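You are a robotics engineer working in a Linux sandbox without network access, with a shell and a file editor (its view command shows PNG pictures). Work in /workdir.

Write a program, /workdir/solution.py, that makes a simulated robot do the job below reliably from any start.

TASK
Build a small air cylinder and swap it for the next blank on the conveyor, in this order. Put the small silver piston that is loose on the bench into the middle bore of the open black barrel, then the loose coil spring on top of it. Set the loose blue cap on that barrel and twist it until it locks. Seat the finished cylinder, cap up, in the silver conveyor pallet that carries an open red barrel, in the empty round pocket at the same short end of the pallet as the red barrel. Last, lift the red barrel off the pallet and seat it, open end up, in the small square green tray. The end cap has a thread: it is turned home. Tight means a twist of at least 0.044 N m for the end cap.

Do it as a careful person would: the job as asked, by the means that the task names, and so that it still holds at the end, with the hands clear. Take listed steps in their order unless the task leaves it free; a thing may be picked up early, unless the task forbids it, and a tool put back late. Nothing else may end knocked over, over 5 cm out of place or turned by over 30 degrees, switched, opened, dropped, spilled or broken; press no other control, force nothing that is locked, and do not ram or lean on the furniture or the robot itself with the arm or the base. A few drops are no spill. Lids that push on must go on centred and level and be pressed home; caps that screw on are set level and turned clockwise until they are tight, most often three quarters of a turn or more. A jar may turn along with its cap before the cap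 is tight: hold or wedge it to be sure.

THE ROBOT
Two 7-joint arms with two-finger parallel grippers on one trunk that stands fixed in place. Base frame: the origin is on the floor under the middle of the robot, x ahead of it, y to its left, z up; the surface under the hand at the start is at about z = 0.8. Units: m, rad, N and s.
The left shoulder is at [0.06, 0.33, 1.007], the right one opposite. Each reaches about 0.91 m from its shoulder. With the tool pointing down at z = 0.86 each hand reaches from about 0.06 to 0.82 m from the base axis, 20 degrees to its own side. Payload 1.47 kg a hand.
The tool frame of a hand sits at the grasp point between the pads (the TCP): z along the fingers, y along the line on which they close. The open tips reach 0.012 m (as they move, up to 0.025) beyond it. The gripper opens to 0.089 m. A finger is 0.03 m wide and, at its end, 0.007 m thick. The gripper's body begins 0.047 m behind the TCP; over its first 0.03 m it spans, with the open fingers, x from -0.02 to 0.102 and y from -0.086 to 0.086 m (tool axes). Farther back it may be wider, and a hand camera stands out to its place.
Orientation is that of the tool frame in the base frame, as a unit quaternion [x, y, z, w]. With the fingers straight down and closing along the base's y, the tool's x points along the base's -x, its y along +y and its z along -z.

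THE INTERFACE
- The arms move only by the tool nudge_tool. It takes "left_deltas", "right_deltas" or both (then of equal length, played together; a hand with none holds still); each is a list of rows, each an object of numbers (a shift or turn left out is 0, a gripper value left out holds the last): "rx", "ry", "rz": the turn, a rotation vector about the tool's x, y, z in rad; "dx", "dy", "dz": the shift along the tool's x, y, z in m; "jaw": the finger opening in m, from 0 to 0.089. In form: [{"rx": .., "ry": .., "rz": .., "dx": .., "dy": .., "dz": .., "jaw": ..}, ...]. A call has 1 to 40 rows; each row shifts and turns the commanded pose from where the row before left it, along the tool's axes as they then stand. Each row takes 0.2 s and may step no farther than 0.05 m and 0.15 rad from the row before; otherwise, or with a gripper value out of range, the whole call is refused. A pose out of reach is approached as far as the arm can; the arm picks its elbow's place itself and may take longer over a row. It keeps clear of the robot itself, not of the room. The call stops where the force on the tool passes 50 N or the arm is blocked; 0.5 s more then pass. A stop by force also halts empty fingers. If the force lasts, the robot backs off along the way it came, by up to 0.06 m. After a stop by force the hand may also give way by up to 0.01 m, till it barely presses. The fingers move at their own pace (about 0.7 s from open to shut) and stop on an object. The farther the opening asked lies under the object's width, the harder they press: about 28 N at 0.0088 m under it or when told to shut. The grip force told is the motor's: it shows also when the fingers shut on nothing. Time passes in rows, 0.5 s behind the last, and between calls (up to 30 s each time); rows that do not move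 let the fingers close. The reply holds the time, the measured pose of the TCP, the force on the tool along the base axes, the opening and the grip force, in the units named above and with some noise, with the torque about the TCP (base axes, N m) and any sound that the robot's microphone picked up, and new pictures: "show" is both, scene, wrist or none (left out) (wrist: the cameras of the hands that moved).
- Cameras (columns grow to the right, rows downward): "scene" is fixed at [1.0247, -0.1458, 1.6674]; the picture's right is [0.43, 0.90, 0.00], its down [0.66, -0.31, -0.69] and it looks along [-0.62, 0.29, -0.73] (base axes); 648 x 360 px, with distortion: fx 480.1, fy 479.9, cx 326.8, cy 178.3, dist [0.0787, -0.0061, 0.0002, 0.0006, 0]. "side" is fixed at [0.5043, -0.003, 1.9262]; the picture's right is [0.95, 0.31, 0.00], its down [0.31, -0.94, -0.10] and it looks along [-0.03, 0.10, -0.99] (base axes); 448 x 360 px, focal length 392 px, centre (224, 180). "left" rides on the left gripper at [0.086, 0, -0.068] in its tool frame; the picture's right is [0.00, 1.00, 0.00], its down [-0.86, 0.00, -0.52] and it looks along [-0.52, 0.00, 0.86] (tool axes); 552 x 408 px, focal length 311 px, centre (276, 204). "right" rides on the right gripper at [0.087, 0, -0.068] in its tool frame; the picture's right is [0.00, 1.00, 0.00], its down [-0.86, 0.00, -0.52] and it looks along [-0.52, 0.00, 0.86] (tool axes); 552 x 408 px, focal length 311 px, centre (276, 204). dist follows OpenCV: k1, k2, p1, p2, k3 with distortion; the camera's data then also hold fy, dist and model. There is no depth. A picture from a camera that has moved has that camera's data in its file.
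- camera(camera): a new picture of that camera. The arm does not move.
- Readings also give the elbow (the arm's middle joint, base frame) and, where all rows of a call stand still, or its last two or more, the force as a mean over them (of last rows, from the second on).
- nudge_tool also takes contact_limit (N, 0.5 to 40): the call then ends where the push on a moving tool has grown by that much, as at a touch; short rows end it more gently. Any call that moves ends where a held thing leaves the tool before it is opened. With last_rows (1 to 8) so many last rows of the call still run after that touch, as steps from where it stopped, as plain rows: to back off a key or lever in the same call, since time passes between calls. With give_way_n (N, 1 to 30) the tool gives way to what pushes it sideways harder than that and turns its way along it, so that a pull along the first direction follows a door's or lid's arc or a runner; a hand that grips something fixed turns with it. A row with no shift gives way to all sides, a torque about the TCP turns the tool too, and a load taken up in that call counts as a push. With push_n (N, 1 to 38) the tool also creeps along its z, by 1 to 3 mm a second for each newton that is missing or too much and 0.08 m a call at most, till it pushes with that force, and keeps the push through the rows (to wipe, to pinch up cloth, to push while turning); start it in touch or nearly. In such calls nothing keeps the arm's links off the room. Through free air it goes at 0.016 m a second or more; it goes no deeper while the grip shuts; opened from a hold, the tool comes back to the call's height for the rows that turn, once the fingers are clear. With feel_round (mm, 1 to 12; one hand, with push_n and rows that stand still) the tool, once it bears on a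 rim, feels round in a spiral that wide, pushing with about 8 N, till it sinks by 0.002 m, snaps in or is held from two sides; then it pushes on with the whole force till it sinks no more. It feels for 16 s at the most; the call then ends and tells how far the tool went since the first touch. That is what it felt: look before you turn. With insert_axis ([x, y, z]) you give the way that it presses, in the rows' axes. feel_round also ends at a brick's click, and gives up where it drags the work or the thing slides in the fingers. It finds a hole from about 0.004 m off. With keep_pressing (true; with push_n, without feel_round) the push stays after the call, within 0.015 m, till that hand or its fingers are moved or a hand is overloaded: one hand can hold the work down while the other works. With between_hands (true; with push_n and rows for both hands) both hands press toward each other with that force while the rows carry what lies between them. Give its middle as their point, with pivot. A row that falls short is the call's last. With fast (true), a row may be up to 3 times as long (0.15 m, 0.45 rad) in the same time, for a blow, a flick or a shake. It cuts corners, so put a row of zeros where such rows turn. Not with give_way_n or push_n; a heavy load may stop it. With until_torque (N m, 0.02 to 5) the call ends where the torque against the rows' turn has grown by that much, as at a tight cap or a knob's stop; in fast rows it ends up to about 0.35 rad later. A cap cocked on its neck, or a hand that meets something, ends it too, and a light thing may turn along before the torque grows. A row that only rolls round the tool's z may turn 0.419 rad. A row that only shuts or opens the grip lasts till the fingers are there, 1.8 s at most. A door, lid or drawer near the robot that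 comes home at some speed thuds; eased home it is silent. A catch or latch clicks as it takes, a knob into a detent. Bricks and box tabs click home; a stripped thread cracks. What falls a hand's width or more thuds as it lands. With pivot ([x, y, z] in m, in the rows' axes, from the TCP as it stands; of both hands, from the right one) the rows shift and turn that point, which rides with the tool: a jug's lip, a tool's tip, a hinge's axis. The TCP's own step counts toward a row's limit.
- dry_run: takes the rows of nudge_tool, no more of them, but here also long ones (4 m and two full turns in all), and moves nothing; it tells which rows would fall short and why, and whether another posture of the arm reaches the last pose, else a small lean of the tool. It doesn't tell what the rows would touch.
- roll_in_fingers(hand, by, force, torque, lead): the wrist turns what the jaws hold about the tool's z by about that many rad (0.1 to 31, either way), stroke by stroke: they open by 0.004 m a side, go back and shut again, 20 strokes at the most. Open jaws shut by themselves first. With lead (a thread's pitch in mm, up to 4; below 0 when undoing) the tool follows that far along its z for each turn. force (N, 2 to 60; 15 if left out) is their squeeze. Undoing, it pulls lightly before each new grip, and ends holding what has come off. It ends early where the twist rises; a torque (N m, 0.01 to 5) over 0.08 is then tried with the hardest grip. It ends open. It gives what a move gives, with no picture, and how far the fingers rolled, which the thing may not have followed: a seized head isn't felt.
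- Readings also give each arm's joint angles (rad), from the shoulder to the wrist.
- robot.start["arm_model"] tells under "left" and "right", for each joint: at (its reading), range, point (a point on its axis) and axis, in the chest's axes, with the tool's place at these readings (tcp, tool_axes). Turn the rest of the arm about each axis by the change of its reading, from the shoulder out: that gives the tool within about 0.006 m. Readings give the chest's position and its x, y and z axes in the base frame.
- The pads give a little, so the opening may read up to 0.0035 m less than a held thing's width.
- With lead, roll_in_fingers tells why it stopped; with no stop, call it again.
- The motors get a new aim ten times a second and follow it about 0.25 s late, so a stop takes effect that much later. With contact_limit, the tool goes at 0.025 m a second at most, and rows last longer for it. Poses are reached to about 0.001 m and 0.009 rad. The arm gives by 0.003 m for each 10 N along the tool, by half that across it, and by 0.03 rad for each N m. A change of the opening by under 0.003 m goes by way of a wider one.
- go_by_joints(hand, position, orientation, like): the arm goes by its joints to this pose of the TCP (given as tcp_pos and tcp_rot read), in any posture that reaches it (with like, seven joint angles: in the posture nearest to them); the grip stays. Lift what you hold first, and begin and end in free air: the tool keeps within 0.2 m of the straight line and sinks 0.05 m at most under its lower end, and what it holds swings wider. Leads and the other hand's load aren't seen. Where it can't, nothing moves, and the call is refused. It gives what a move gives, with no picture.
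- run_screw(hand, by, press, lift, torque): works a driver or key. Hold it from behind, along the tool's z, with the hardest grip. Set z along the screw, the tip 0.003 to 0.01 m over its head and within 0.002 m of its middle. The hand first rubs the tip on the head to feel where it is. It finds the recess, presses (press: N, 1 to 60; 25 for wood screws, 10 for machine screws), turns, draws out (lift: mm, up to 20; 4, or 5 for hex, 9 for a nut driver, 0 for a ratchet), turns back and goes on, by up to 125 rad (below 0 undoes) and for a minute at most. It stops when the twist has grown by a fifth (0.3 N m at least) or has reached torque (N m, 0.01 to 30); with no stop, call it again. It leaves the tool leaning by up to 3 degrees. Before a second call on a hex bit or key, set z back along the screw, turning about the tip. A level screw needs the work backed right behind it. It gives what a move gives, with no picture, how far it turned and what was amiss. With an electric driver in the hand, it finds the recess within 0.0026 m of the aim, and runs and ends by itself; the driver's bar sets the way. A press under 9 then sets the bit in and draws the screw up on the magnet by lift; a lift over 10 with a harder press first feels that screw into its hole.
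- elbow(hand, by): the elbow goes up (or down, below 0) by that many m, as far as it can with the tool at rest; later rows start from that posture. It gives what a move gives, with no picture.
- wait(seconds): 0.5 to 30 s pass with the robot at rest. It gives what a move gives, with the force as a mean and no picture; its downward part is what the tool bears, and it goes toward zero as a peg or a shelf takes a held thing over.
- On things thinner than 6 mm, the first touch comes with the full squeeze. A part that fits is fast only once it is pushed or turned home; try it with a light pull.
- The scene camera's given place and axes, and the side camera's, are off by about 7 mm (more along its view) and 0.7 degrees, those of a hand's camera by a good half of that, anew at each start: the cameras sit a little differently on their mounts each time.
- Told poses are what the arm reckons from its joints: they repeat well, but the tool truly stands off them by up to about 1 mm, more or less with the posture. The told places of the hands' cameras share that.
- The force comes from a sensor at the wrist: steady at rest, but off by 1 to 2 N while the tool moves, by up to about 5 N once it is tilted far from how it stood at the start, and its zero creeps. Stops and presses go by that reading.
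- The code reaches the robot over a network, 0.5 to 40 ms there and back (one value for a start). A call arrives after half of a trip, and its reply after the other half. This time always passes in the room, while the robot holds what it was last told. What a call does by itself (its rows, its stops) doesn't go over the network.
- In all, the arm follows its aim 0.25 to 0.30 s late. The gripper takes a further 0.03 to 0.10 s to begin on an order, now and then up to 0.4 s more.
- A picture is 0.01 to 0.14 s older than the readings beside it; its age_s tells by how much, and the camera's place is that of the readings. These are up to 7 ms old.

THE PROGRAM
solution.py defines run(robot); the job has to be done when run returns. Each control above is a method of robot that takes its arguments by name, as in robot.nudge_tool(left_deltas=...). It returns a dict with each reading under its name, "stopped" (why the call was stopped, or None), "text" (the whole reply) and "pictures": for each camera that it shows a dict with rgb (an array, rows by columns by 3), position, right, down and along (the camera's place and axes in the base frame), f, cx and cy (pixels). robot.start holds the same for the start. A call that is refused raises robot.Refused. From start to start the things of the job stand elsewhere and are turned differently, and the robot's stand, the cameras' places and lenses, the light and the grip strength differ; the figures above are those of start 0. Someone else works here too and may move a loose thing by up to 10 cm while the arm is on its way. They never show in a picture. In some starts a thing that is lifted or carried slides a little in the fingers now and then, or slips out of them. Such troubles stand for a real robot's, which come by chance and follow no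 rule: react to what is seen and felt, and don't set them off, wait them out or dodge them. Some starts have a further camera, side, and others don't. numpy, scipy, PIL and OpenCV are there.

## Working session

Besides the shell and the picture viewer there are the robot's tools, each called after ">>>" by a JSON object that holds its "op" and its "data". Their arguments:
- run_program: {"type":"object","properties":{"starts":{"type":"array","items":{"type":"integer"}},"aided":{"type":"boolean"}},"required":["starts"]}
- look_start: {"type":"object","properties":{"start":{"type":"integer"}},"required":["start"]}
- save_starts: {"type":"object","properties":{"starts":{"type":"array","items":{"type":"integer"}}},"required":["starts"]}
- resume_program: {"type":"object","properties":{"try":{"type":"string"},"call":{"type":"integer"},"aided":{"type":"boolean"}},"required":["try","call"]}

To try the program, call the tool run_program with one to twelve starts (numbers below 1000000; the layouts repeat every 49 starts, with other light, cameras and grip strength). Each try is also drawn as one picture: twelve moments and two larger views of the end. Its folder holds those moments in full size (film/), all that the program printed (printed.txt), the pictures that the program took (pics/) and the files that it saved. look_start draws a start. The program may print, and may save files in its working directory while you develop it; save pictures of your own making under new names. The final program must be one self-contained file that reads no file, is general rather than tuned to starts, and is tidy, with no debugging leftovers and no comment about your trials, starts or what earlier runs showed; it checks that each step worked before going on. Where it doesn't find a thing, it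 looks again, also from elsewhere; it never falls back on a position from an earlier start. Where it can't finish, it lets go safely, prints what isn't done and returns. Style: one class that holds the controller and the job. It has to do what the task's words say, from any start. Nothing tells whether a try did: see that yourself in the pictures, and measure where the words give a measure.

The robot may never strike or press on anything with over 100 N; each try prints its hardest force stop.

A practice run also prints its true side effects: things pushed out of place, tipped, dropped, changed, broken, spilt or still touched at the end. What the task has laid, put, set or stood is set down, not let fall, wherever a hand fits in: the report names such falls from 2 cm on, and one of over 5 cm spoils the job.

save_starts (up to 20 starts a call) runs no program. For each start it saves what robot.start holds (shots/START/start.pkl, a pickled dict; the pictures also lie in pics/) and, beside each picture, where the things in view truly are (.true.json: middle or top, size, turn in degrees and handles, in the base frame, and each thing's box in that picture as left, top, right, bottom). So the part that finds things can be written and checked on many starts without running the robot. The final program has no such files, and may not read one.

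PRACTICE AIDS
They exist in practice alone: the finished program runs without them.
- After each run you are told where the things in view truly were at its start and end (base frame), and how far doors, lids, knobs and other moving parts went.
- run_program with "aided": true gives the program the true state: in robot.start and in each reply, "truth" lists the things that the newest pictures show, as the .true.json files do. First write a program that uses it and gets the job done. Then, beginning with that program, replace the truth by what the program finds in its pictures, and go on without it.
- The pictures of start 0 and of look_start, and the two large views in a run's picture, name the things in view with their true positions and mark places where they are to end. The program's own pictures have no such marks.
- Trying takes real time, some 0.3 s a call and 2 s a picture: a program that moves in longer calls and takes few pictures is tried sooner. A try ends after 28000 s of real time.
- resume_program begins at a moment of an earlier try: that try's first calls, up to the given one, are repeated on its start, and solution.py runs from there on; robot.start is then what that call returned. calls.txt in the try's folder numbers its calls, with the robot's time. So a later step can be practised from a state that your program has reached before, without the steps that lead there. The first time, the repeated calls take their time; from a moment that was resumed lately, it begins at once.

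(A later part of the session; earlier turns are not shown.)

```bash
cd /workdir; sed -n 1,420p dev/main.py
```

```text
"""Builds an air cylinder on the bench and swaps it for the blank on the conveyor pallet."""
from contextlib import suppress
from types import SimpleNamespace

import cv2
import numpy as np
from scipy.optimize import least_squares
from scipy.spatial.transform import Rotation

UP = np.array([0.0, 0.0, 1.0])
LEVEL = np.array([1.0, 1.0, 0.0])
BENCH = 0.8
AHEAD = np.array([0.45, 0.0, BENCH])
SIDE = {'left': 1, 'right': -1}
STILL = {'dx': 0.0}
OPEN = 0.089
TIPS_TOGETHER = 0.022
CAMERA = np.array([0.087, 0.0, -0.068])
ATTEMPTS = 14
BUMPS = 2
SPIRAL = np.array([np.sqrt(k) * np.exp(2.4j * k) for k in (*range(20), 0)])


def part(name, **facts):
    """A thing's sizes in m, measured up from its base. A coloured thing is known by its silhouette from `foot`
    to `height`, a silver one by `rings` of (radius, height). It may stand at `levels` over the bench. From afar
    it scores at `least` so much, from near about `usual`. It is gripped `depth` under its top, where it may be as
    `slim` as so much, and carried with some `slack` for sliding in the fingers. In the barrel it is known by the
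    ring that it `shows`. Toppled, it `lies` with its middle so high and its axis so far over, or is known by all
    its `colours`."""
    plain = dict(colour=None, colours=(), rings=None, square=False, foot=0.0, levels=(0.0,), least=0.36, usual=1.0,
                 slim=facts.get('width'), slack=0.0)
    return SimpleNamespace(**{**plain, 'name': name, **facts})


PISTON = part('piston', width=0.008, height=0.022, depth=0.015, least=0.15, usual=0.39, shows=(0.0025, 0.0245),
              rings=[(0.0079, 0.001), (0.0079, 0.004), (0.004, 0.022), (0.0015, 0.0225)], lies=(0.0062, 1.785))
SPRING = part('spring', width=0.0153, height=0.016, depth=0.009, least=0.15, usual=0.46, shows=(0.0071, 0.023),
              rings=[(0.0078, 0.002), (0.0078, 0.014)], lies=(0.0077, np.pi / 2))
BARREL = part('black barrel', colour='black', width=0.04, height=0.025)
CAP = part('cap', colour='blue', width=0.04, foot=0.005, height=0.008, depth=0.006)
CYLINDER = part('cylinder', colour='blue', width=0.04, foot=0.026, height=0.029, depth=0.02, slack=0.012,
                levels=(0.0, 0.145, 0.185), colours=('blue', 'black'))
FALLEN_CYLINDER = part('cylinder', colour='black', width=0.04, height=0.029, least=0.2)
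BLANK = part('red barrel', colour='red', width=0.04, foot=0.006, height=0.025, depth=0.0165, slack=0.012, least=0.2,
             levels=(0.145, 0.185, 0.0), colours=('red',))
TRAY = part('tray', colour='green', width=0.06, height=0.01, square=True)
POCKET = part('pocket', rings=[(0.021, 0.007)], height=0.007)
SILVER = (PISTON, SPRING)


# Geometry

def turn(vector):
    return Rotation.from_rotvec(vector).as_matrix()


def angle_between(a, b):
    return Rotation.from_matrix(a.T @ b).magnitude()


def flat_distance(a, b):
    return float(np.hypot(a[0] - b[0], a[1] - b[1]))


def shoulder(hand):
    return np.array([0.06, 0.33 * SIDE[hand], 1.007])


def tip_reach(jaw):
    """How far the fingertips reach beyond the TCP at this opening."""
    return np.sqrt(0.055 ** 2 - (jaw / 2 - 0.009) ** 2) - 0.030


def arm_reach(z, tilt):
    """How far from its shoulder an arm can hold the TCP at this height, with the tool tilted outward."""
    wrist = z + 0.247 * np.cos(tilt) - 0.076 * np.sin(tilt) - 1.007
    return np.sqrt(0.635 ** 2 - wrist ** 2) + 0.247 * np.sin(tilt) + 0.076 * np.cos(tilt)


# Pictures

def as_view(picture, mount):
    rgb = picture['rgb'].astype(np.float32)
    axes = np.column_stack([picture['right'], picture['down'], picture['along']])
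    view = SimpleNamespace(rgb=rgb, shade=cv2.GaussianBlur(np.log(rgb.mean(2) + 20), (0, 0), 0.6),
                           f=picture['f'], centre=np.array([picture['cx'], picture['cy']]) - 0.5,
                           told_origin=np.array(picture['position'], float),
                           told_axes=Rotation.from_matrix(axes).as_matrix())
    return mounted(view, mount)


def mounted(view, mount):
    """The view with its camera shifted and turned on its mount."""
    view.origin = view.told_origin + view.told_axes @ mount[:3]
    view.axes = view.told_axes @ turn(mount[3:6])
    return view


def project(view, points):
    local = (points - view.origin) @ view.axes
    return view.centre + view.f * local[..., :2] / local[..., 2:]


def sample(image, pixels):
    """The picture's values at a grid of pixels; NaN outside of it."""
    return cv2.remap(image, pixels.astype(np.float32), None, cv2.INTER_CUBIC, borderValue=np.nan)


def from_above(view, image, centre, half, cell):
    """The picture laid on the level plane through `centre`; columns run along x, rows along y."""
    n = int(round(half / cell))
    plane = np.column_stack([[cell, 0, 0], [0, cell, 0], centre - [n * cell, n * cell, 0] - view.origin])
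    lens = np.array([[view.f, 0, view.centre[0]], [0, view.f, view.centre[1]], [0, 0, 1]])
    return cv2.warpPerspective(image, lens @ view.axes.T @ plane, (2 * n + 1,) * 2,
                               flags=cv2.INTER_LINEAR | cv2.WARP_INVERSE_MAP, borderValue=np.nan)


def channel(view, colour):
    """A grey picture in which things of this colour are bright."""
    r, g, b = np.moveaxis(view.rgb, 2, 0)
    return {'black': -r, 'blue': b - 1.3 * r, 'red': r - g, 'green': g - (r + b) / 2}[colour]


def tinted(view, colour):
    """1 where the picture has this colour, 0 elsewhere."""
    r, g, b = np.moveaxis(cv2.GaussianBlur(view.rgb, (0, 0), 1.0) + 6, 2, 0)
    return {'black': np.maximum(g, b) < 0.33 * np.percentile(g, 85), 'blue': (b > 1.7 * r) & (b > 1.3 * g),
            'red': r > 1.5 * np.maximum(g, b), 'green': g > 1.15 * np.maximum(r, b)}[colour].astype(np.float32)


def painted(view):
    return np.max([tinted(view, colour) for colour in ('black', 'blue', 'red', 'green')], 0)


def detail(view):
    """Near 1 where the picture has fine detail; near 0 on plain faces and along straight seams."""
    corners = np.abs(cv2.cornerMinEigenVal(view.shade, 5))
    return corners / (corners + 0.022 ** 2 + 6 * np.percentile(corners, 15))


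def slopes(flat):
    return np.nan_to_num(cv2.Sobel(flat, -1, 1, 0) + 1j * cv2.Sobel(flat, -1, 0, 1)) / 8


def edge_field(view, centre, half, cell):
    """The edges on the level plane through `centre`, as complex numbers up to 1 that hold twice their direction."""
    slope = slopes(from_above(view, view.shade, centre, half, cell))
    return slope ** 2 / (np.abs(slope) ** 2 + (0.03 * cell * view.f / np.linalg.norm(view.origin - centre)) ** 2)


def ring_mean(flat, inner, outer, cell, unseen=0.0):
    """For each cell, the mean over a ring round it."""
    n = int(outer / cell) + 1
    radius = np.hypot(*np.mgrid[-n:n + 1, -n:n + 1]) * cell
    kernel = ((radius >= inner) & (radius <= outer)).astype(np.float32)
    return cv2.filter2D(np.nan_to_num(flat, nan=unseen), -1, kernel / kernel.sum())


def peaks(score, centre, cell, count=1, apart=0.02):
    """The best cells of a score laid round `centre`, as (place, score)."""
    score, found = np.array(score, np.float32), []
    for _ in range(count):
        row, column = np.unravel_index(score.argmax(), score.shape)
        found.append((centre + np.array([column - len(score) // 2, row - len(score) // 2, 0]) * cell, score.max()))
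        cv2.circle(score, (int(column), int(row)), int(apart / cell), -1, -1)
    return found


def ring_scores(view, rings, centre, half, cell):
    """For each place round `centre`, how well the picture's edges follow these (radius, height) rings."""
    pixel = np.linalg.norm(view.origin - centre) / view.f
    scores = []
    for radius, height in rings:
        n = int(np.ceil((radius + 2 * pixel) / cell))
        edge = edge_field(view, centre + height * UP, (round(half / cell) + n) * cell, cell)
        y, x = np.mgrid[-n:n + 1, -n:n + 1] * cell
        weight = np.exp(-0.5 * ((np.hypot(x, y) - radius) / (0.6 * pixel)) ** 2)
        kernel = weight / weight.sum() * np.exp(2j * np.arctan2(y, x))
        score = cv2.filter2D(edge.real, -1, kernel.real) + cv2.filter2D(edge.imag, -1, kernel.imag)
        scores.append(score[n:-n, n:-n])
    return np.mean(scores, 0)


def patch_scores(view, thing, centre, half, cell):
    """For each place round `centre`, how much it looks like a lone patch of the thing's colour and size."""
    radius, n = thing.width / 2, int(1.1 * thing.width / cell) + 1
    flat = from_above(view, tinted(view, thing.colour), centre + (thing.foot + thing.height) / 2 * UP,
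                      (round(half / cell) + n) * cell, cell)
    score = ring_mean(flat, 0.35 * radius, radius, cell) - ring_mean(flat, 1.3 * radius, 2.2 * radius, cell, 0.3)
    return score[n:-n, n:-n]


def outline(view, thing, place):
    """Points on an upright thing's silhouette, from its base, with tangents and outward normals."""
    radius, eye = thing.width / 2, view.origin - place
    angle, along = np.linspace(0, 2 * np.pi, 72, endpoint=False), np.zeros(72)
    if thing.square:
        slope = slopes(from_above(view, channel(view, thing.colour), place, 0.8 * thing.width, 0.001))
        yaw = np.angle(np.sum(slope ** 4 / (np.abs(slope) ** 2 + 1))) / 4
        angle, along = yaw + np.repeat(np.arange(4), 18) * np.pi / 2, np.tile(np.linspace(-0.85, 0.85, 18), 4) * radius
    outward = np.column_stack([np.cos(angle), np.sin(angle), 0 * angle])
    tangent = np.cross(UP, outward)
    heights = np.where(outward @ eye > radius, thing.foot, thing.height)
    points = radius * outward + along[:, None] * tangent + heights[:, None] * UP
    distance = np.hypot(*eye[:2])
    if distance > 1.2 * radius and thing.height - thing.foot > 0.015:
        angle = np.arctan2(eye[1], eye[0]) + np.repeat([-1, 1], 6) * np.arccos(radius / distance)
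        sides = np.column_stack([np.cos(angle), np.sin(angle), 0 * angle])
        heights = np.tile(np.linspace(thing.foot, thing.height, 8)[1:-1], 2)
        points = np.vstack([points, radius * sides + heights[:, None] * UP])
        outward, tangent = np.vstack([outward, sides]), np.vstack([tangent, np.tile(UP, (12, 1))])
    return points, tangent, outward


def find_edges(view, thing, place, reach):
    """The silhouette's points and, for each, the strongest edge within `reach` pixels of where it should show."""
    points, tangent, outward = outline(view, thing, place)
    pixels = project(view, place + points)
    normal = (project(view, place + points + 1e-4 * tangent) - pixels) @ [[0, -1], [1, 0]]
    normal *= np.sign(np.sum((project(view, place + points + 1e-4 * outward) - pixels) * normal, 1))[:, None]
    normal /= np.linalg.norm(normal, axis=1, keepdims=True) + 1e-12
    steps = np.arange(-reach - 1, reach + 1.01, 0.125)
    profile = sample(channel(view, thing.colour), pixels[:, None] + steps[:, None] * normal[:, None])
    drop = np.nan_to_num(profile[:, :-16] - profile[:, 16:])
    found = pixels + steps[8:-8][drop.argmax(1), None] * normal
    clear = drop.max(1) > max(8.0, 0.25 * np.percentile(drop.max(1), 75))
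    return SimpleNamespace(view=view, points=points[clear], pixels=found[clear], normal=normal[clear], count=len(clear))


def edge_misses(edges, place, bias):
    return np.concatenate([np.sum((e.pixels - project(e.view, place + e.points)) * e.normal, 1) - bias for e in edges])


def fit_outline(views, thing, guess, half, free_height):
    """Fits a thing's place to its silhouettes; also tells the share of the outline that agrees."""
    place, bias, share = np.array(guess, float), 0.0, 0.0
    stiffness = [0.02, 1e3] if free_height else [1e3, 2]
    for reach in (max(3.0, min(half, 0.005) * views[0].f / np.linalg.norm(views[0].origin - place)), 3, 2):
        edges = [find_edges(v, thing, place, reach) for v in views]
        if sum(len(e.points) for e in edges) < 12:
            return place, 0.0

        def misses(x):
            return np.r_[edge_misses(edges, place + x[:3] / 1000, x[3]), x[2:] * stiffness]
        result = least_squares(misses, [0, 0, 0, bias], loss='cauchy', f_scale=reach / 4)
        place, bias = place + result.x[:3] / 1000, result.x[3]
        share = np.sum(np.abs(result.fun[:-2]) < 1.0) / sum(e.count for e in edges)
    return (place if free_height else np.r_[place[:2], guess[2]]), float(share)


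def fit_rings(views, rings, guess, half):
    cell = max(half / 100, np.linalg.norm(views[0].origin - guess) / views[0].f / 4)
    return peaks(np.mean([ring_scores(view, rings, guess, half, cell) for view in views], 0), guess, cell)[0]


def fit(views, thing, guess, half, free_height=False):
    """A thing's place within about `half` of a guess, and how well it fits there, from 0 to 1."""
    if thing.rings:
        return fit_rings(views, thing.rings, guess, half)
    starts = [(guess, half)]
    if half > 0.005:
        patch = peaks(sum(patch_scores(view, thing, guess, half, 0.001) for view in views), guess, 0.001)[0][0]
        rim = fit_rings(views, [(thing.width / 2, thing.height)], guess, half)[0]
        starts += [(patch, half), (rim, half), (rim, 0.0)]
    return max((fit_outline(views, thing, *start, free_height) for start in starts), key=lambda item: item[1])


def fit_mount(views, thing, guess):
    """Fits the camera's offset on its mount together with the place of a round thing seen in all views."""
    places, x = [fit([view], thing, guess, 0.02, True)[0] for view in views], np.zeros(9)
    for reach in (4, 3, 2):
        edges = [find_edges(view, thing, place, reach) for view, place in zip(views, places)]

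        def misses(y):
            for view in views:
                mounted(view, y[:6] / 1000)
            return np.r_[edge_misses(edges, guess + np.r_[y[6:8], 0] / 1000, y[8]), y[:6] / [2, 2, 2, 3.5, 3.5, 3.5]]
        result = least_squares(misses, x, loss='cauchy', f_scale=reach ** 2 / 8)
        x = result.x
        places = [guess + np.r_[x[6:8], 0] / 1000] * len(views)
    return x[:6] / 1000, places[0], float(np.sum(np.abs(result.fun[:-6]) < 1.2) / sum(e.count for e in edges))


def contours(thing, eye):
    """The curves that a silver part shows to an eye, in the part's own axes and from its middle."""
    share = np.linspace(-0.5, 0.5, 60)
    angle = np.arctan2(eye[1], eye[0]) + np.pi * share * (2 if thing is SPRING else 1)
    ring = np.column_stack([np.cos(angle), np.sin(angle), 0 * angle])
    if thing is SPRING:
        return np.array([0.0072 * ring + height * UP for height in np.linspace(-0.007, 0.007, 8)])
    rims = [radius * ring + height * UP for radius, height in ((0.0079, -0.011), (0.0079, -0.007), (0.004, 0.011))]
    return np.array(rims + [0.004 * ring[end] + (0.003 + 0.015 * share[:, None]) * UP for end in (0, -1)])


def cast(points, eye):
    """Where an eye sees points on the level plane through their origin."""
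    return (points - (points - eye) * points[..., 2:] / (points[..., 2:] - eye[2]))[..., :2]


def stencil(curves, eye, n, cell):
    """The edges that curves cast from an eye. An edge that runs on straight beyond them counts against them."""
    flat = cast(curves, eye) @ [1, 1j] / cell
    along, drawn = np.gradient(flat, axis=1), np.zeros((2 * n + 1,) * 2, np.complex64)
    for beyond, weight in ((0.0, -1.0), (-0.018, 0.5), (0.018, 0.5)):
        at = flat + along / np.abs(along) * beyond / cell + (n + 0.5) * (1 + 1j)
        np.add.at(drawn, (at.imag.astype(int), at.real.astype(int)), weight * along ** 2 / np.abs(along))
    return np.dstack([drawn.real, drawn.imag]) / np.float32(np.abs(along).sum())


def fit_toppled(views, thing, guess, half):
    """Fits a silver part that lies on its side; tells its place, how well it fits and where its top points."""
    cell, n, centre, fits = 0.0005, 72, guess + thing.lies[0] * UP, []
    fields = [edge_field(view, centre, half + n * cell, cell) for view in views]
    fields = [cv2.GaussianBlur(np.dstack([f.real, f.imag]).astype(np.float32), (0, 0), 0.8) for f in fields]
    for heading in np.radians(np.arange(0, 360, 5)):
        axes, scores = turn(heading * UP) @ turn([0, thing.lies[1], 0]), []
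        for view, field in zip(views, fields):
            eye = view.origin - centre
            scores.append(cv2.matchTemplate(field, stencil(contours(thing, eye @ axes) @ axes.T, eye, n, cell),
                                            cv2.TM_CCORR))
        fits.append((*peaks(np.mean(scores, 0), guess, cell)[0], axes[:, 2]))
    return max(fits, key=lambda item: item[1])


def fit_fallen(views, thing, guess, half):
    """Fits a barrel that lies on its side or stands on either end; tells its middle, how well it fits and its axis."""
    cell, n, centre, fits = 0.001, 45, guess + 0.016 * UP, []
    masks = [np.nan_to_num(from_above(view, np.max([tinted(view, colour) for colour in thing.colours], 0),
                                      centre, half + n * cell, cell)) for view in views]
    rims = np.array([[np.cos(a) * thing.width, np.sin(a) * thing.width, end * thing.height]
                     for a in np.linspace(0, 2 * np.pi, 40) for end in (-1, 1)]) / 2
    for axes in [np.eye(3)] + [turn(a * UP) @ turn([0, np.pi / 2, 0]) for a in np.radians(np.arange(0, 180, 4))]:
        points, scores = rims @ axes.T, []
        middle = guess - points[:, 2].min() * UP
        for view, mask in zip(views, masks):
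            hull = cv2.convexHull(np.int32(cast(points + middle - centre, view.origin - centre) / cell + n + 0.5))
            drawn = cv2.fillConvexPoly(np.zeros((2 * n + 1,) * 2, np.float32), hull, 1.0)
            scores.append(cv2.matchTemplate(mask, drawn, cv2.TM_CCOEFF_NORMED))
        fits.append((*peaks(np.mean(scores, 0), middle, cell)[0], axes[:, 2]))
    return max(fits, key=lambda item: item[1])


def shows_top(view, thing, middle, axis):
    """Whether a barrel's end is its top: the cylinder's is blue, the red barrel's is not plain."""
    face = np.mgrid[-0.011:0.011:15j, -0.011:0.011:15j].T @ np.linalg.svd([axis])[2][1:]
    pixels = project(view, middle + thing.height / 2 * axis + face)
    if thing is CYLINDER:
        return np.mean(sample(tinted(view, thing.colour), pixels)) > 0.5
    return np.std(sample(np.log(view.rgb[..., 0] + 20), pixels)) > 0.13


def relief(views, place):
    """How much of a place's surroundings shows bright edges that lie off the bench, as those of fixtures do."""
    half, cell, n = 0.08, 0.001, 80
    edges, stray = [], 1.0
    for view in views:
        shade, parts = (from_above(view, image, place, half, cell) for image in (view.shade, painted(view)))
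        edges.append(np.float32(np.abs(slopes(shade)) > 0.04))
        bright = cv2.dilate(np.nan_to_num(shade), np.ones((9, 9))) > np.nanmedian(shade[60:-60, 60:-60]) - 0.35
        stray = stray * bright * (1 - cv2.dilate(np.nan_to_num(parts, nan=1), np.ones((7, 7))))
    shared = np.min([cv2.dilate(edge, np.ones((5, 5))) for edge in edges], 0)
    return float(ring_mean(stray * np.max(edges, 0) * (1 - shared), 0.025, half, cell)[n, n])


def speck_scores(view, busy, centre, half, cell):
    """For each place round `centre`, how much it looks like a small, round, shiny thing on the bright bench."""
    shade = from_above(view, view.shade, centre, half, cell)
    bright = (shade > cv2.dilate(cv2.blur(np.nan_to_num(shade), (11, 11)), np.ones((47, 47))) - 0.5).astype(np.float32)
    coloured = from_above(view, painted(view), centre, half, cell)
    rings = np.max([ring_scores(view, kind.rings, centre, half, cell) / kind.usual for kind in SILVER], 0)
    return (rings * ring_mean(busy, 0, 0.008, cell) * (1 - ring_mean(busy, 0.015, 0.022, cell, 0.3))
            * ring_mean(bright, 0.012, 0.03, cell) * (1 - ring_mean(coloured, 0, 0.016, cell, 1.0)) ** 2)


def spot(view, thing):
    """The places where a view from high up seems to show the thing."""
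    found, cell, half = [], 0.001 if thing in SILVER else 0.0015, 0.42
    for level in thing.levels:
        centre = (view.origin + 0.3 * view.axes[:, 2]) * LEVEL + (BENCH + level) * UP
        busy = from_above(view, detail(view), centre + 0.008 * UP, half, cell)
        scores = (speck_scores(view, busy, centre, half, cell) if thing in SILVER
                  else patch_scores(view, thing, centre, half, cell))
        inner = max(0.85 * thing.width, 0.025)
        scores *= 1 - ring_mean(busy, inner, inner + 0.025, cell, 0.3)
        for place, score in peaks(scores, centre, cell, 5 if thing in SILVER else 3, max(thing.width, 0.02)):
            if thing.colour and score > thing.least:
                place, match = fit([view], thing, place, 0.005, level > 0)
                score *= match
            if score > thing.least and abs(place[2] - centre[2]) < 0.03:
                found.append(SimpleNamespace(place=place, score=score, view=view))
    return found + (spot(view, FALLEN_CYLINDER) if thing is CYLINDER else [])


def obstacles(view, centre, half, cell):
    """For each place round `centre`, how much seems to stand there; 1 where the view does not reach."""
    busy, dark = (from_above(view, image, centre, half, cell) for image in (detail(view), tinted(view, 'black')))
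    dark = cv2.morphologyEx(np.nan_to_num(dark), cv2.MORPH_OPEN, np.ones((round(0.012 / cell),) * 2))
    return ring_mean(np.maximum(busy, dark), 0, 0.01, cell, 1.0)


def clutter(view, place, width, axes):
    """How much stands where the fingers would come down on a thing of this width."""
    cell, n = 0.002, 40
    across = axes[:, 1] * (width / 2 + 0.016)
    fingers = np.array([[side * across + x * np.cross(axes[:, 1], UP) for x in (-0.01, 0, 0.01)] for side in (-1, 1)])
    return float(sample(obstacles(view, place + 0.02 * UP, n * cell, cell), n + fingers[..., :2] / cell).mean())


def crowding(view, start, end):
    """The most that seems to stand in the way of a hand that skims the bench from one thing to another."""
    cell, n, middle = 0.002, 130, (start + end) / 2
    lane = np.zeros((2 * n + 1,) * 2, np.uint8)
    ends = [tuple(int(v) for v in n + (place - middle)[:2] / cell) for place in (start, end)]
    cv2.line(lane, *ends, 1, int(0.07 / cell))
    for point in ends:
        cv2.circle(lane, point, int(0.038 / cell), 0, -1)
    return float(np.max(lane * obstacles(view, middle + 0.012 * UP, n * cell, cell)))
```

```bash
cd /workdir; sed -n 420,800p dev/main.py
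```

```text
def glint(view, place, radius, height):
    """The usual brightness along a level ring, which may be a little wider or narrower than told."""
    angle = np.linspace(0, 2 * np.pi, 40, endpoint=False)
    ring = np.column_stack([np.cos(angle), np.sin(angle), 0 * angle])
    points = place + height * UP + ring * (radius + np.array([-0.0008, 0, 0.0008]))[:, None, None]
    return float(np.median(sample(view.shade, project(view, points)).max(0)))


class CylinderJob:
    """Drives the two arms through the job, looking before and after each step."""

    def __init__(self, robot):
        self.robot = robot
        self.reading = dict(robot.start)
        self.hand, self.tilt, self.strained = None, 0.0, False
        self.goal = {hand: self.pose(hand) for hand in SIDE}
        self.held, self.depot, self.offered = None, None, None
        self.mount, self.sag, self.view, self.overviews = {}, {}, None, []
        self.places, self.last_seen, self.last_held, self.strikes = {}, {}, {}, []
        self.loose, self.attempt, self.bumps = list(SILVER), 0, 0
        for hand in SIDE:
            self.keep(as_view(robot.start['pictures'][hand], np.zeros(6)), 150)

    # Moving

    def pose(self, hand=None):
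        hand = hand or self.hand
        return (np.array(self.reading[hand + '_tcp_pos'], float),
                Rotation.from_quat(self.reading[hand + '_tcp_rot']).as_matrix())

    def bearing(self, place):
        x, y, _ = place - shoulder(self.hand)
        return np.arctan2(y, x)

    def swing_along(self, place, direction):
        """The swing at which the tool faces along a direction."""
        return np.degrees(np.arctan2(direction[1], direction[0]) - self.bearing(place)) * SIDE[self.hand] % 360

    def facing(self, place, swing, tilt=0.0):
        """Fingers-down tool axes with the camera `swing` degrees round from the shoulder's side of a place."""
        heading = self.bearing(place) + SIDE[self.hand] * np.radians(swing)
        return turn(heading * UP) @ turn([0, tilt, 0]) @ np.diag([-1.0, 1.0, -1.0])

    def stance(self, place, swing=0, lean=0.0):
        """The tool axes for work at a place; a tilted tool points away from the shoulder."""
        return self.facing(place, (180 if self.tilt else 70) + swing, self.tilt + lean)

    def heading(self, place, axes, wrist=0.0):
        """The heading of tool axes, unwrapped to lie near the one that this angle of the last joint gives."""
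        near = self.bearing(place) + np.pi + SIDE[self.hand] * wrist
        return near + (np.arctan2(-axes[0, 1], axes[1, 1]) - near + np.pi) % (2 * np.pi) - np.pi

    def in_reach(self, place, axes):
        """The nearest place at the same height where the arm can hold these axes."""
        out = (place - shoulder(self.hand)) * LEVEL
        distance = np.linalg.norm(out)
        return place + out * (np.clip(distance, 0.2, arm_reach(place[2], np.arcsin(axes[2, 0]))) / distance - 1)

    def tips_on(self, place, axes, jaw):
        """Where the TCP reads when the fingertips are over a place, with their lowest corners level with it."""
        sine = axes[2, 0]
        corner = (0.015 - 0.02 * abs(sine)) * abs(sine)
        return place - axes @ [-0.02 * sine, 0, tip_reach(jaw)] + (corner + self.sag.get(self.hand, 0.0)) * UP

    def nudge(self, rows, **options):
        """Plays rows; tells whether they were stopped early."""
        reply = self.robot.nudge_tool(**{self.hand + '_deltas': rows}, **options)
        self.reading.update(reply)
        self.strained = 'out of reach' in reply['text']
        self.bumps += 'passed its limit' in (reply['stopped'] or '')
        if reply['stopped'] or self.strained or 'push_n' in options:
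            self.goal[self.hand] = self.pose()
        if self.held and self.reading[self.hand + '_opening'] < self.held.thing.slim - 0.004:
            name, self.held = self.held.thing.name, None
            self.last_seen[name] = self.last_held[name] = self.pose()[0]
            raise RuntimeError(f'the {name} slipped out of the fingers')
        if self.strained:
            raise RuntimeError('a pose is out of reach')
        return bool(reply['stopped'])

    def move(self, place, axes=None, jaw=None, step=0.045, rest=0, **options):
        """Moves the TCP along a straight line; tells whether it was stopped on the way."""
        start, first = self.goal[self.hand]
        wrist = self.reading[self.hand + '_joint angles'][6]
        swing = 0.0 if axes is None else self.heading(place, axes) - self.heading(start, first, wrist)
        axes = first if axes is None else axes
        lean = Rotation.from_matrix(first.T @ turn(-swing * UP) @ axes).as_rotvec()
        count = int(max(np.linalg.norm(place - start) / step, (abs(swing) + np.linalg.norm(lean)) / 0.14)) + 1
        path = [turn(swing * s * UP) @ first @ turn(lean * s) for s in np.linspace(0, 1, count + 1)]
        rows = []
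        for before, after in zip(path, path[1:]):
            values = np.r_[before.T @ (place - start) / count, Rotation.from_matrix(before.T @ after).as_rotvec()]
            rows.append(dict(zip(('dx', 'dy', 'dz', 'rx', 'ry', 'rz'), values.tolist())))
        if jaw is not None:
            rows[0]['jaw'] = float(jaw)
        rows += [STILL] * rest
        self.goal[self.hand] = (np.array(place, float), axes)
        return any(self.nudge(rows[i:i + 40], **options) for i in range(0, len(rows), 40))

    def sweep(self, place, axes=None, jaw=None, **options):
        """Moves through what should be free air."""
        if self.move(place, axes, jaw, **options):
            raise RuntimeError('the hand was stopped on its way')

    def go(self, place, axes=None, jaw=None):
        """Moves through free air and comes to rest; takes up any offset that a touch left in the commanded pose."""
        for _ in range(2):
            self.sweep(place, axes, jaw, rest=2)
            (at, now), axes = self.pose(), self.goal[self.hand][1]
            if np.linalg.norm(at - place) < 0.0014 and angle_between(now, axes) < 0.012:
                return
            self.goal[self.hand] = (at, now)

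    def lift(self, distance):
        self.sweep(self.goal[self.hand][0] + distance * UP, step=0.012)

    def lower(self, distance, force, step=0.001):
        """Goes straight down till something is touched; tells whether it was."""
        return self.move(self.goal[self.hand][0] - distance * UP, step=step, contact_limit=force)

    def hang(self):
        """How far the fingertips, or what they hold, may hang under the TCP."""
        return max(0.025, self.held.thing.slack - (self.goal[self.hand][1] @ self.held.point)[2] if self.held else 0.0)

    def travel(self, place, axes, jaw=None):
        """Goes to a pose over whatever lies between: the parts on the bench, or the conveyor."""
        start, first = self.goal[self.hand]
        clear = BENCH + self.hang() + (0.22 if max(start[2], place[2]) > BENCH + 0.18 else 0.048)
        if start[2] < clear - 0.002:
            self.sweep(self.in_reach(np.r_[start[:2], clear], first))
        if place[2] < clear - 0.002:
            self.sweep(self.in_reach(np.r_[place[:2], clear], axes), axes, jaw)
        self.go(place, axes, jaw)

    def set_jaw(self, jaw):
        self.nudge([{'jaw': float(jaw)}] + [STILL] * 3)

    def park(self):
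        """Takes the hand up and out to its own side."""
        place = shoulder(self.hand) + [0.27, 0.23 * SIDE[self.hand], 0.2]
        self.travel(place, self.facing(place, 120), OPEN)

    def unwind(self):
        """Takes an arm that is wound up or out of reach up and, by its joints, back to its first posture."""
        (at, axes), first = self.pose(), self.robot.start
        with suppress(RuntimeError):
            self.sweep(self.in_reach(np.r_[at[:2], max(at[2], BENCH + 0.3)], axes))
        if self.pose()[0][2] > BENCH + 0.25:
            with suppress(self.robot.Refused):
                self.reading.update(self.robot.go_by_joints(
                    hand=self.hand, position=first[self.hand + '_tcp_pos'], orientation=first[self.hand + '_tcp_rot'],
                    like=first[self.hand + '_joint angles']))
            self.goal[self.hand] = self.pose()

    def use(self, hand):
        """Makes this the working hand, with the other one parked."""
        if hand != self.hand:
            self.hand = 'left' if hand == 'right' else 'right'
            self.park()
            self.hand = hand

    def use_hand_for(self, mark, *others, tilts=(0.0,)):
        """Takes the hand that reaches all these things, with the least tilt of the tool that lets it, and
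        calibrates its camera on the first of them."""
        places = [self.find(thing) for thing in (mark, *others)]
        for tilt in tilts:
            spare = {hand: min(arm_reach(p[2] + 0.1, tilt) - flat_distance(p, shoulder(hand)) for p in places)
                     for hand in SIDE}
            hand = self.hand if spare[self.hand] > 0.08 else max(SIDE, key=spare.get)
            if spare[hand] > 0.02:
                self.use(hand)
                self.tilt = tilt
                return self.calibrate(mark)
        for thing in (mark, *others):
            self.miss(thing)
        raise RuntimeError('no hand reaches that far')

    # Looking

    def look(self):
        picture = self.robot.camera(camera=self.hand)['pictures'][self.hand]
        self.view = as_view(picture, self.mount.get(self.hand, np.zeros(6)))
        return self.view

    def look_at(self, place, axes, height, slant=None, aside=0.0):
        """Takes a picture with the TCP `height` over a place, or shifted so that the line of sight has this slant."""
        station = place + height * UP + aside * axes[:, 1]
        if slant is not None:
            ahead, camera = np.cross(axes[:, 1], UP), axes @ CAMERA
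            slant = max(slant - np.arcsin(axes[2, 0]), -0.15)
            station -= ahead * (ahead @ camera + (height + camera[2]) * np.tan(slant))
        self.travel(self.in_reach(station, axes), axes, OPEN)
        return self.look()

    def keep(self, view, swing):
        view.swing, view.time = swing, self.reading['time_s']
        self.overviews.append(view)
        return view

    def overview(self, place, swing):
        """Takes and keeps a picture of a place's surroundings from a safe height, or from as near as the arm gets."""
        ease = {hand: abs(flat_distance(place, shoulder(hand)) - 0.44) for hand in SIDE}
        if ease.get(self.hand, 1.0) > 0.2:
            self.use(min(SIDE, key=ease.get))
        try:
            self.look_at(place, self.facing(place, swing), min(0.27, BENCH + 0.38 - place[2]), slant=0.4)
        except RuntimeError:
            self.look()
            self.recover()
        return self.keep(self.view, swing)

    def is_open(self, lead):
        """Tells whether a lead is in the work space, is no other thing's place and hasn't proved empty."""
        taken = [place for name, place in self.places.items() if name not in (POCKET.name, TRAY.name)]
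        empty = [time for place, time in self.strikes if flat_distance(lead.place, place) < 0.015]
        reach = 0.85 if lead.place[2] > BENCH else 0.68
        return (lead.place[0] > 0.2 and min(flat_distance(lead.place, shoulder(hand)) for hand in SIDE) < reach
                and all(flat_distance(lead.place, place) > 0.015 for place in taken)
                and len(empty) < 2 and all(time < lead.view.time for time in empty))

    def best_lead(self, thing, leads, middle):
        """The most promising lead round a place. Much looks like a silver part from one side, so for these all
        views that agree count. A coloured patch far from where the thing left the hand is something else."""
        handled = thing.name in self.last_held
        near, far = (0.15, 0.25 if thing.colour else np.inf) if handled else (0.3, np.inf)
        leads = [lead for lead in leads if self.is_open(lead) and flat_distance(lead.place, middle) < far]

        def promise(lead):
            backing = sum(other.score for other in leads if flat_distance(other.place, lead.place) < 0.015)
            return (lead.score + backing * (thing in SILVER)) / (1 + (flat_distance(lead.place, middle) / near) ** 2)
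        return max(leads, key=promise, default=None)

    def search(self, thing):
        """Finds a place on which two views from high up agree; one view will do for a silver part close to where
        it left the hand. It begins with the pictures at hand and, for a thing that went astray, with a look at
        where it was last; then comes a look all round."""
        middle = self.last_held.get(thing.name, self.places.get(BARREL.name, AHEAD))
        grid = sorted((np.array([x, y, BENCH + thing.levels[0]]) for x in (0.35, 0.55) for y in (-0.3, 0.0, 0.25, 0.5)),
                      key=lambda place: flat_distance(place, middle))
        lookouts = [(place, swing) for swing in (60, 150) for place in grid]
        views = [] if thing.name in self.last_held else self.overviews[:2] + self.overviews[2:][-4:]
        if thing.name in self.last_seen:
            astray = np.r_[self.last_seen[thing.name][:2], BENCH]
            views.append(self.overview(astray, 60))
            lookouts.insert(0, (astray, 150))
        leads = [lead for view in views for lead in spot(view, thing)]
        for lookout in lookouts:
            for _ in range(3):
                lead = self.best_lead(thing, leads, middle)
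                if not lead:
                    break
                if thing in SILVER and thing.name in self.last_held and flat_distance(lead.place, middle) < 0.06:
                    return lead.place
                fresh = spot(self.overview(lead.place, 210 - lead.view.swing), thing)
                for other in sorted(fresh, key=lambda item: -item.score):
                    if np.linalg.norm(other.place - lead.place) < (0.06 if lead.place[2] > BENCH else 0.018):
                        return other.place
                self.strikes.append((lead.place, self.reading['time_s']))
                leads += fresh
            leads += spot(self.overview(*lookout), thing)
        self.strikes = []
        raise RuntimeError(f'the {thing.name} is nowhere to be seen')

    def search_pocket(self):
        """Finds the empty pocket next to the red barrel: those at the pallet's other end are twice as far off."""
        blank = self.locate(BLANK)
        for swing in (0, 30, 90 if not self.tilt else -30):
            view = self.look_at(blank, self.stance(blank, swing), 0.16, slant=0.44)
            for place, score in peaks(ring_scores(view, POCKET.rings, blank, 0.09, 0.0004), blank, 0.0004, 4):
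                if score > 0.4 and 0.045 < flat_distance(place, blank) < 0.09:
                    return place
        raise RuntimeError('there is no empty pocket beside the red barrel')

    def find(self, thing):
        """Roughly where a thing's base is."""
        if thing.name not in self.places:
            self.places[thing.name] = self.search_pocket() if thing is POCKET else self.search(thing)
        return self.places[thing.name]

    def miss(self, thing):
        """Gives up a thing's place; returns the trouble to raise."""
        self.last_seen[thing.name] = self.places.pop(thing.name)
        self.strikes.append((self.last_seen[thing.name], self.reading['time_s']))
        return RuntimeError(f'the {thing.name} is not where it was seen')

    def fresh_swing(self):
        """A further swing for the looks of this attempt, so that no attempt sees just what the last one saw."""
        return 15 * (self.attempt % 3)

    def calibrate(self, thing):
        """Finds how this hand's camera sits on its mount, from views all round a thing on the bench, and feels
        on that thing how far the hand hangs under its readings."""
        if self.hand not in self.mount:
            place = self.find(thing)
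            poses = [(50, 0.175, None, -0.04), (50, 0.09, None, 0.0), (110, 0.10, 0.25, 0.0),
                     (170, 0.09, None, 0.0), (170, 0.175, 0.25, 0.04)]
            views = [self.look_at(place, self.facing(place, swing + self.fresh_swing()), *pose)
                     for swing, *pose in poses]
            mount, place, share = fit_mount(views, thing, place)
            if share < 0.72:
                raise self.miss(thing)
            self.mount[self.hand], self.places[thing.name] = mount, place
        if self.hand not in self.sag:
            rise = min(self.feel_top(thing, self.find(thing)) for _ in range(2))
            if rise == -np.inf:
                raise self.miss(thing)
            self.sag[self.hand] = rise if abs(rise) < 0.003 else 0.0

    def examine(self, thing, place):
        """Takes a close look at a place, and if need be a second one; tells just where the thing stands there,
        if it does. The height of a thing that stands above the bench is felt."""
        raised = thing is BLANK or (thing is not POCKET and place[2] > BENCH + 0.002)
        for swing, slant in ((0, 0.25), (25 if self.tilt else 60, 0.45)):
            views = [self.look_at(place, self.stance(place, swing), 0.1 if thing is TRAY else 0.08, slant)]
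            found, score = fit(views, thing, place, 0.012, raised)
            if score > 0.52 and (not thing.colours or shows_top(views[0], thing, found + thing.height / 2 * UP, UP)):
                break
        else:
            return None
        if raised:
            rise = self.feel_top(thing, found)
            return fit(views, thing, found + rise * UP, 0.003)[0] if rise > -np.inf else None
        return found

    def identify(self, thing, place):
        """Like `examine`, for the silver parts: these look like each other and like bolts, and they may have
        toppled. The hand only goes down where the bench is bare."""
        views = [self.look_at(place, self.stance(place, swing + self.fresh_swing()), 0.24, 0.4) for swing in (0, 90)]
        if relief(views, np.r_[place[:2], BENCH]) > 0.06:
            return None
        views = [self.look_at(place, self.stance(place, swing + self.fresh_swing()), 0.08, slant)
                 for swing, slant in ((80, None), (0, None), (0, 0.25))]
        kind, found, score = max(((kind, *fit(views, kind, place, 0.012)) for kind in self.loose),
                                 key=lambda item: item[2] / item[0].usual)
        if score < 0.8 * kind.usual:
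            middle, lying, top = fit_toppled(views, thing, place, 0.012)
            if lying > 0.38 * max(score / kind.usual, 0.45):
                self.make_room(thing, middle, 0.07)
                self.stand_up(thing, middle, top)
                raise RuntimeError(f'the {thing.name} had toppled')
        if score < 0.55 * kind.usual:
            return None
        if kind is not thing:
            del self.places[thing.name]
            self.places[kind.name] = found
            raise RuntimeError(f'that is the {kind.name}, not the {thing.name}')
        self.make_room(thing, found, 0.038)
        return found

    def inspect_fallen(self, thing, place):
        """Looks whether a barrel has fallen over or onto its head, and if so turns it toward upright."""
        self.tilt, place = 0.0, np.r_[place[:2], BENCH]
        views = [self.look_at(place, self.stance(place, swing), 0.09, 0.7) for swing in (0, 60, 120)]
        place = np.r_[fit_fallen(views, thing, place, 0.025)[0][:2], BENCH]
        middle, score, axis = fit_fallen(views, thing, place, 0.005)
        view = max(views, key=lambda item: abs((item.origin - middle) @ axis))
        axis = axis * np.sign((view.origin - middle) @ axis)
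        top = axis if shows_top(view, thing, middle, axis) else -axis
        own = max(np.nanmean(from_above(item, tinted(item, thing.colour), middle, 0.035, 0.001)) for item in views)
        if score > 0.6 and own > 0.008 and top[2] < 0.5:
            self.stand_up(thing, np.r_[middle[:2], BENCH], top if top[2] > -0.5 else place - shoulder(self.hand))
            raise RuntimeError(f'the {thing.name} had fallen over')

    def locate(self, thing):
        """Just where a thing's base is. A place that a close look does not bear out is given up."""
        place = self.find(thing)
        try:
            found = (self.identify if thing in SILVER else self.examine)(thing, place)
            if found is None and thing.colours and place[2] < BENCH + 0.02:
                self.inspect_fallen(thing, place)
        except RuntimeError:
            if self.places.get(thing.name) is place:
                self.miss(thing)
            raise
        if found is None:
            raise self.miss(thing)
        self.places[thing.name] = found
        return found

    def roomiest(self, place, width, swings):
```

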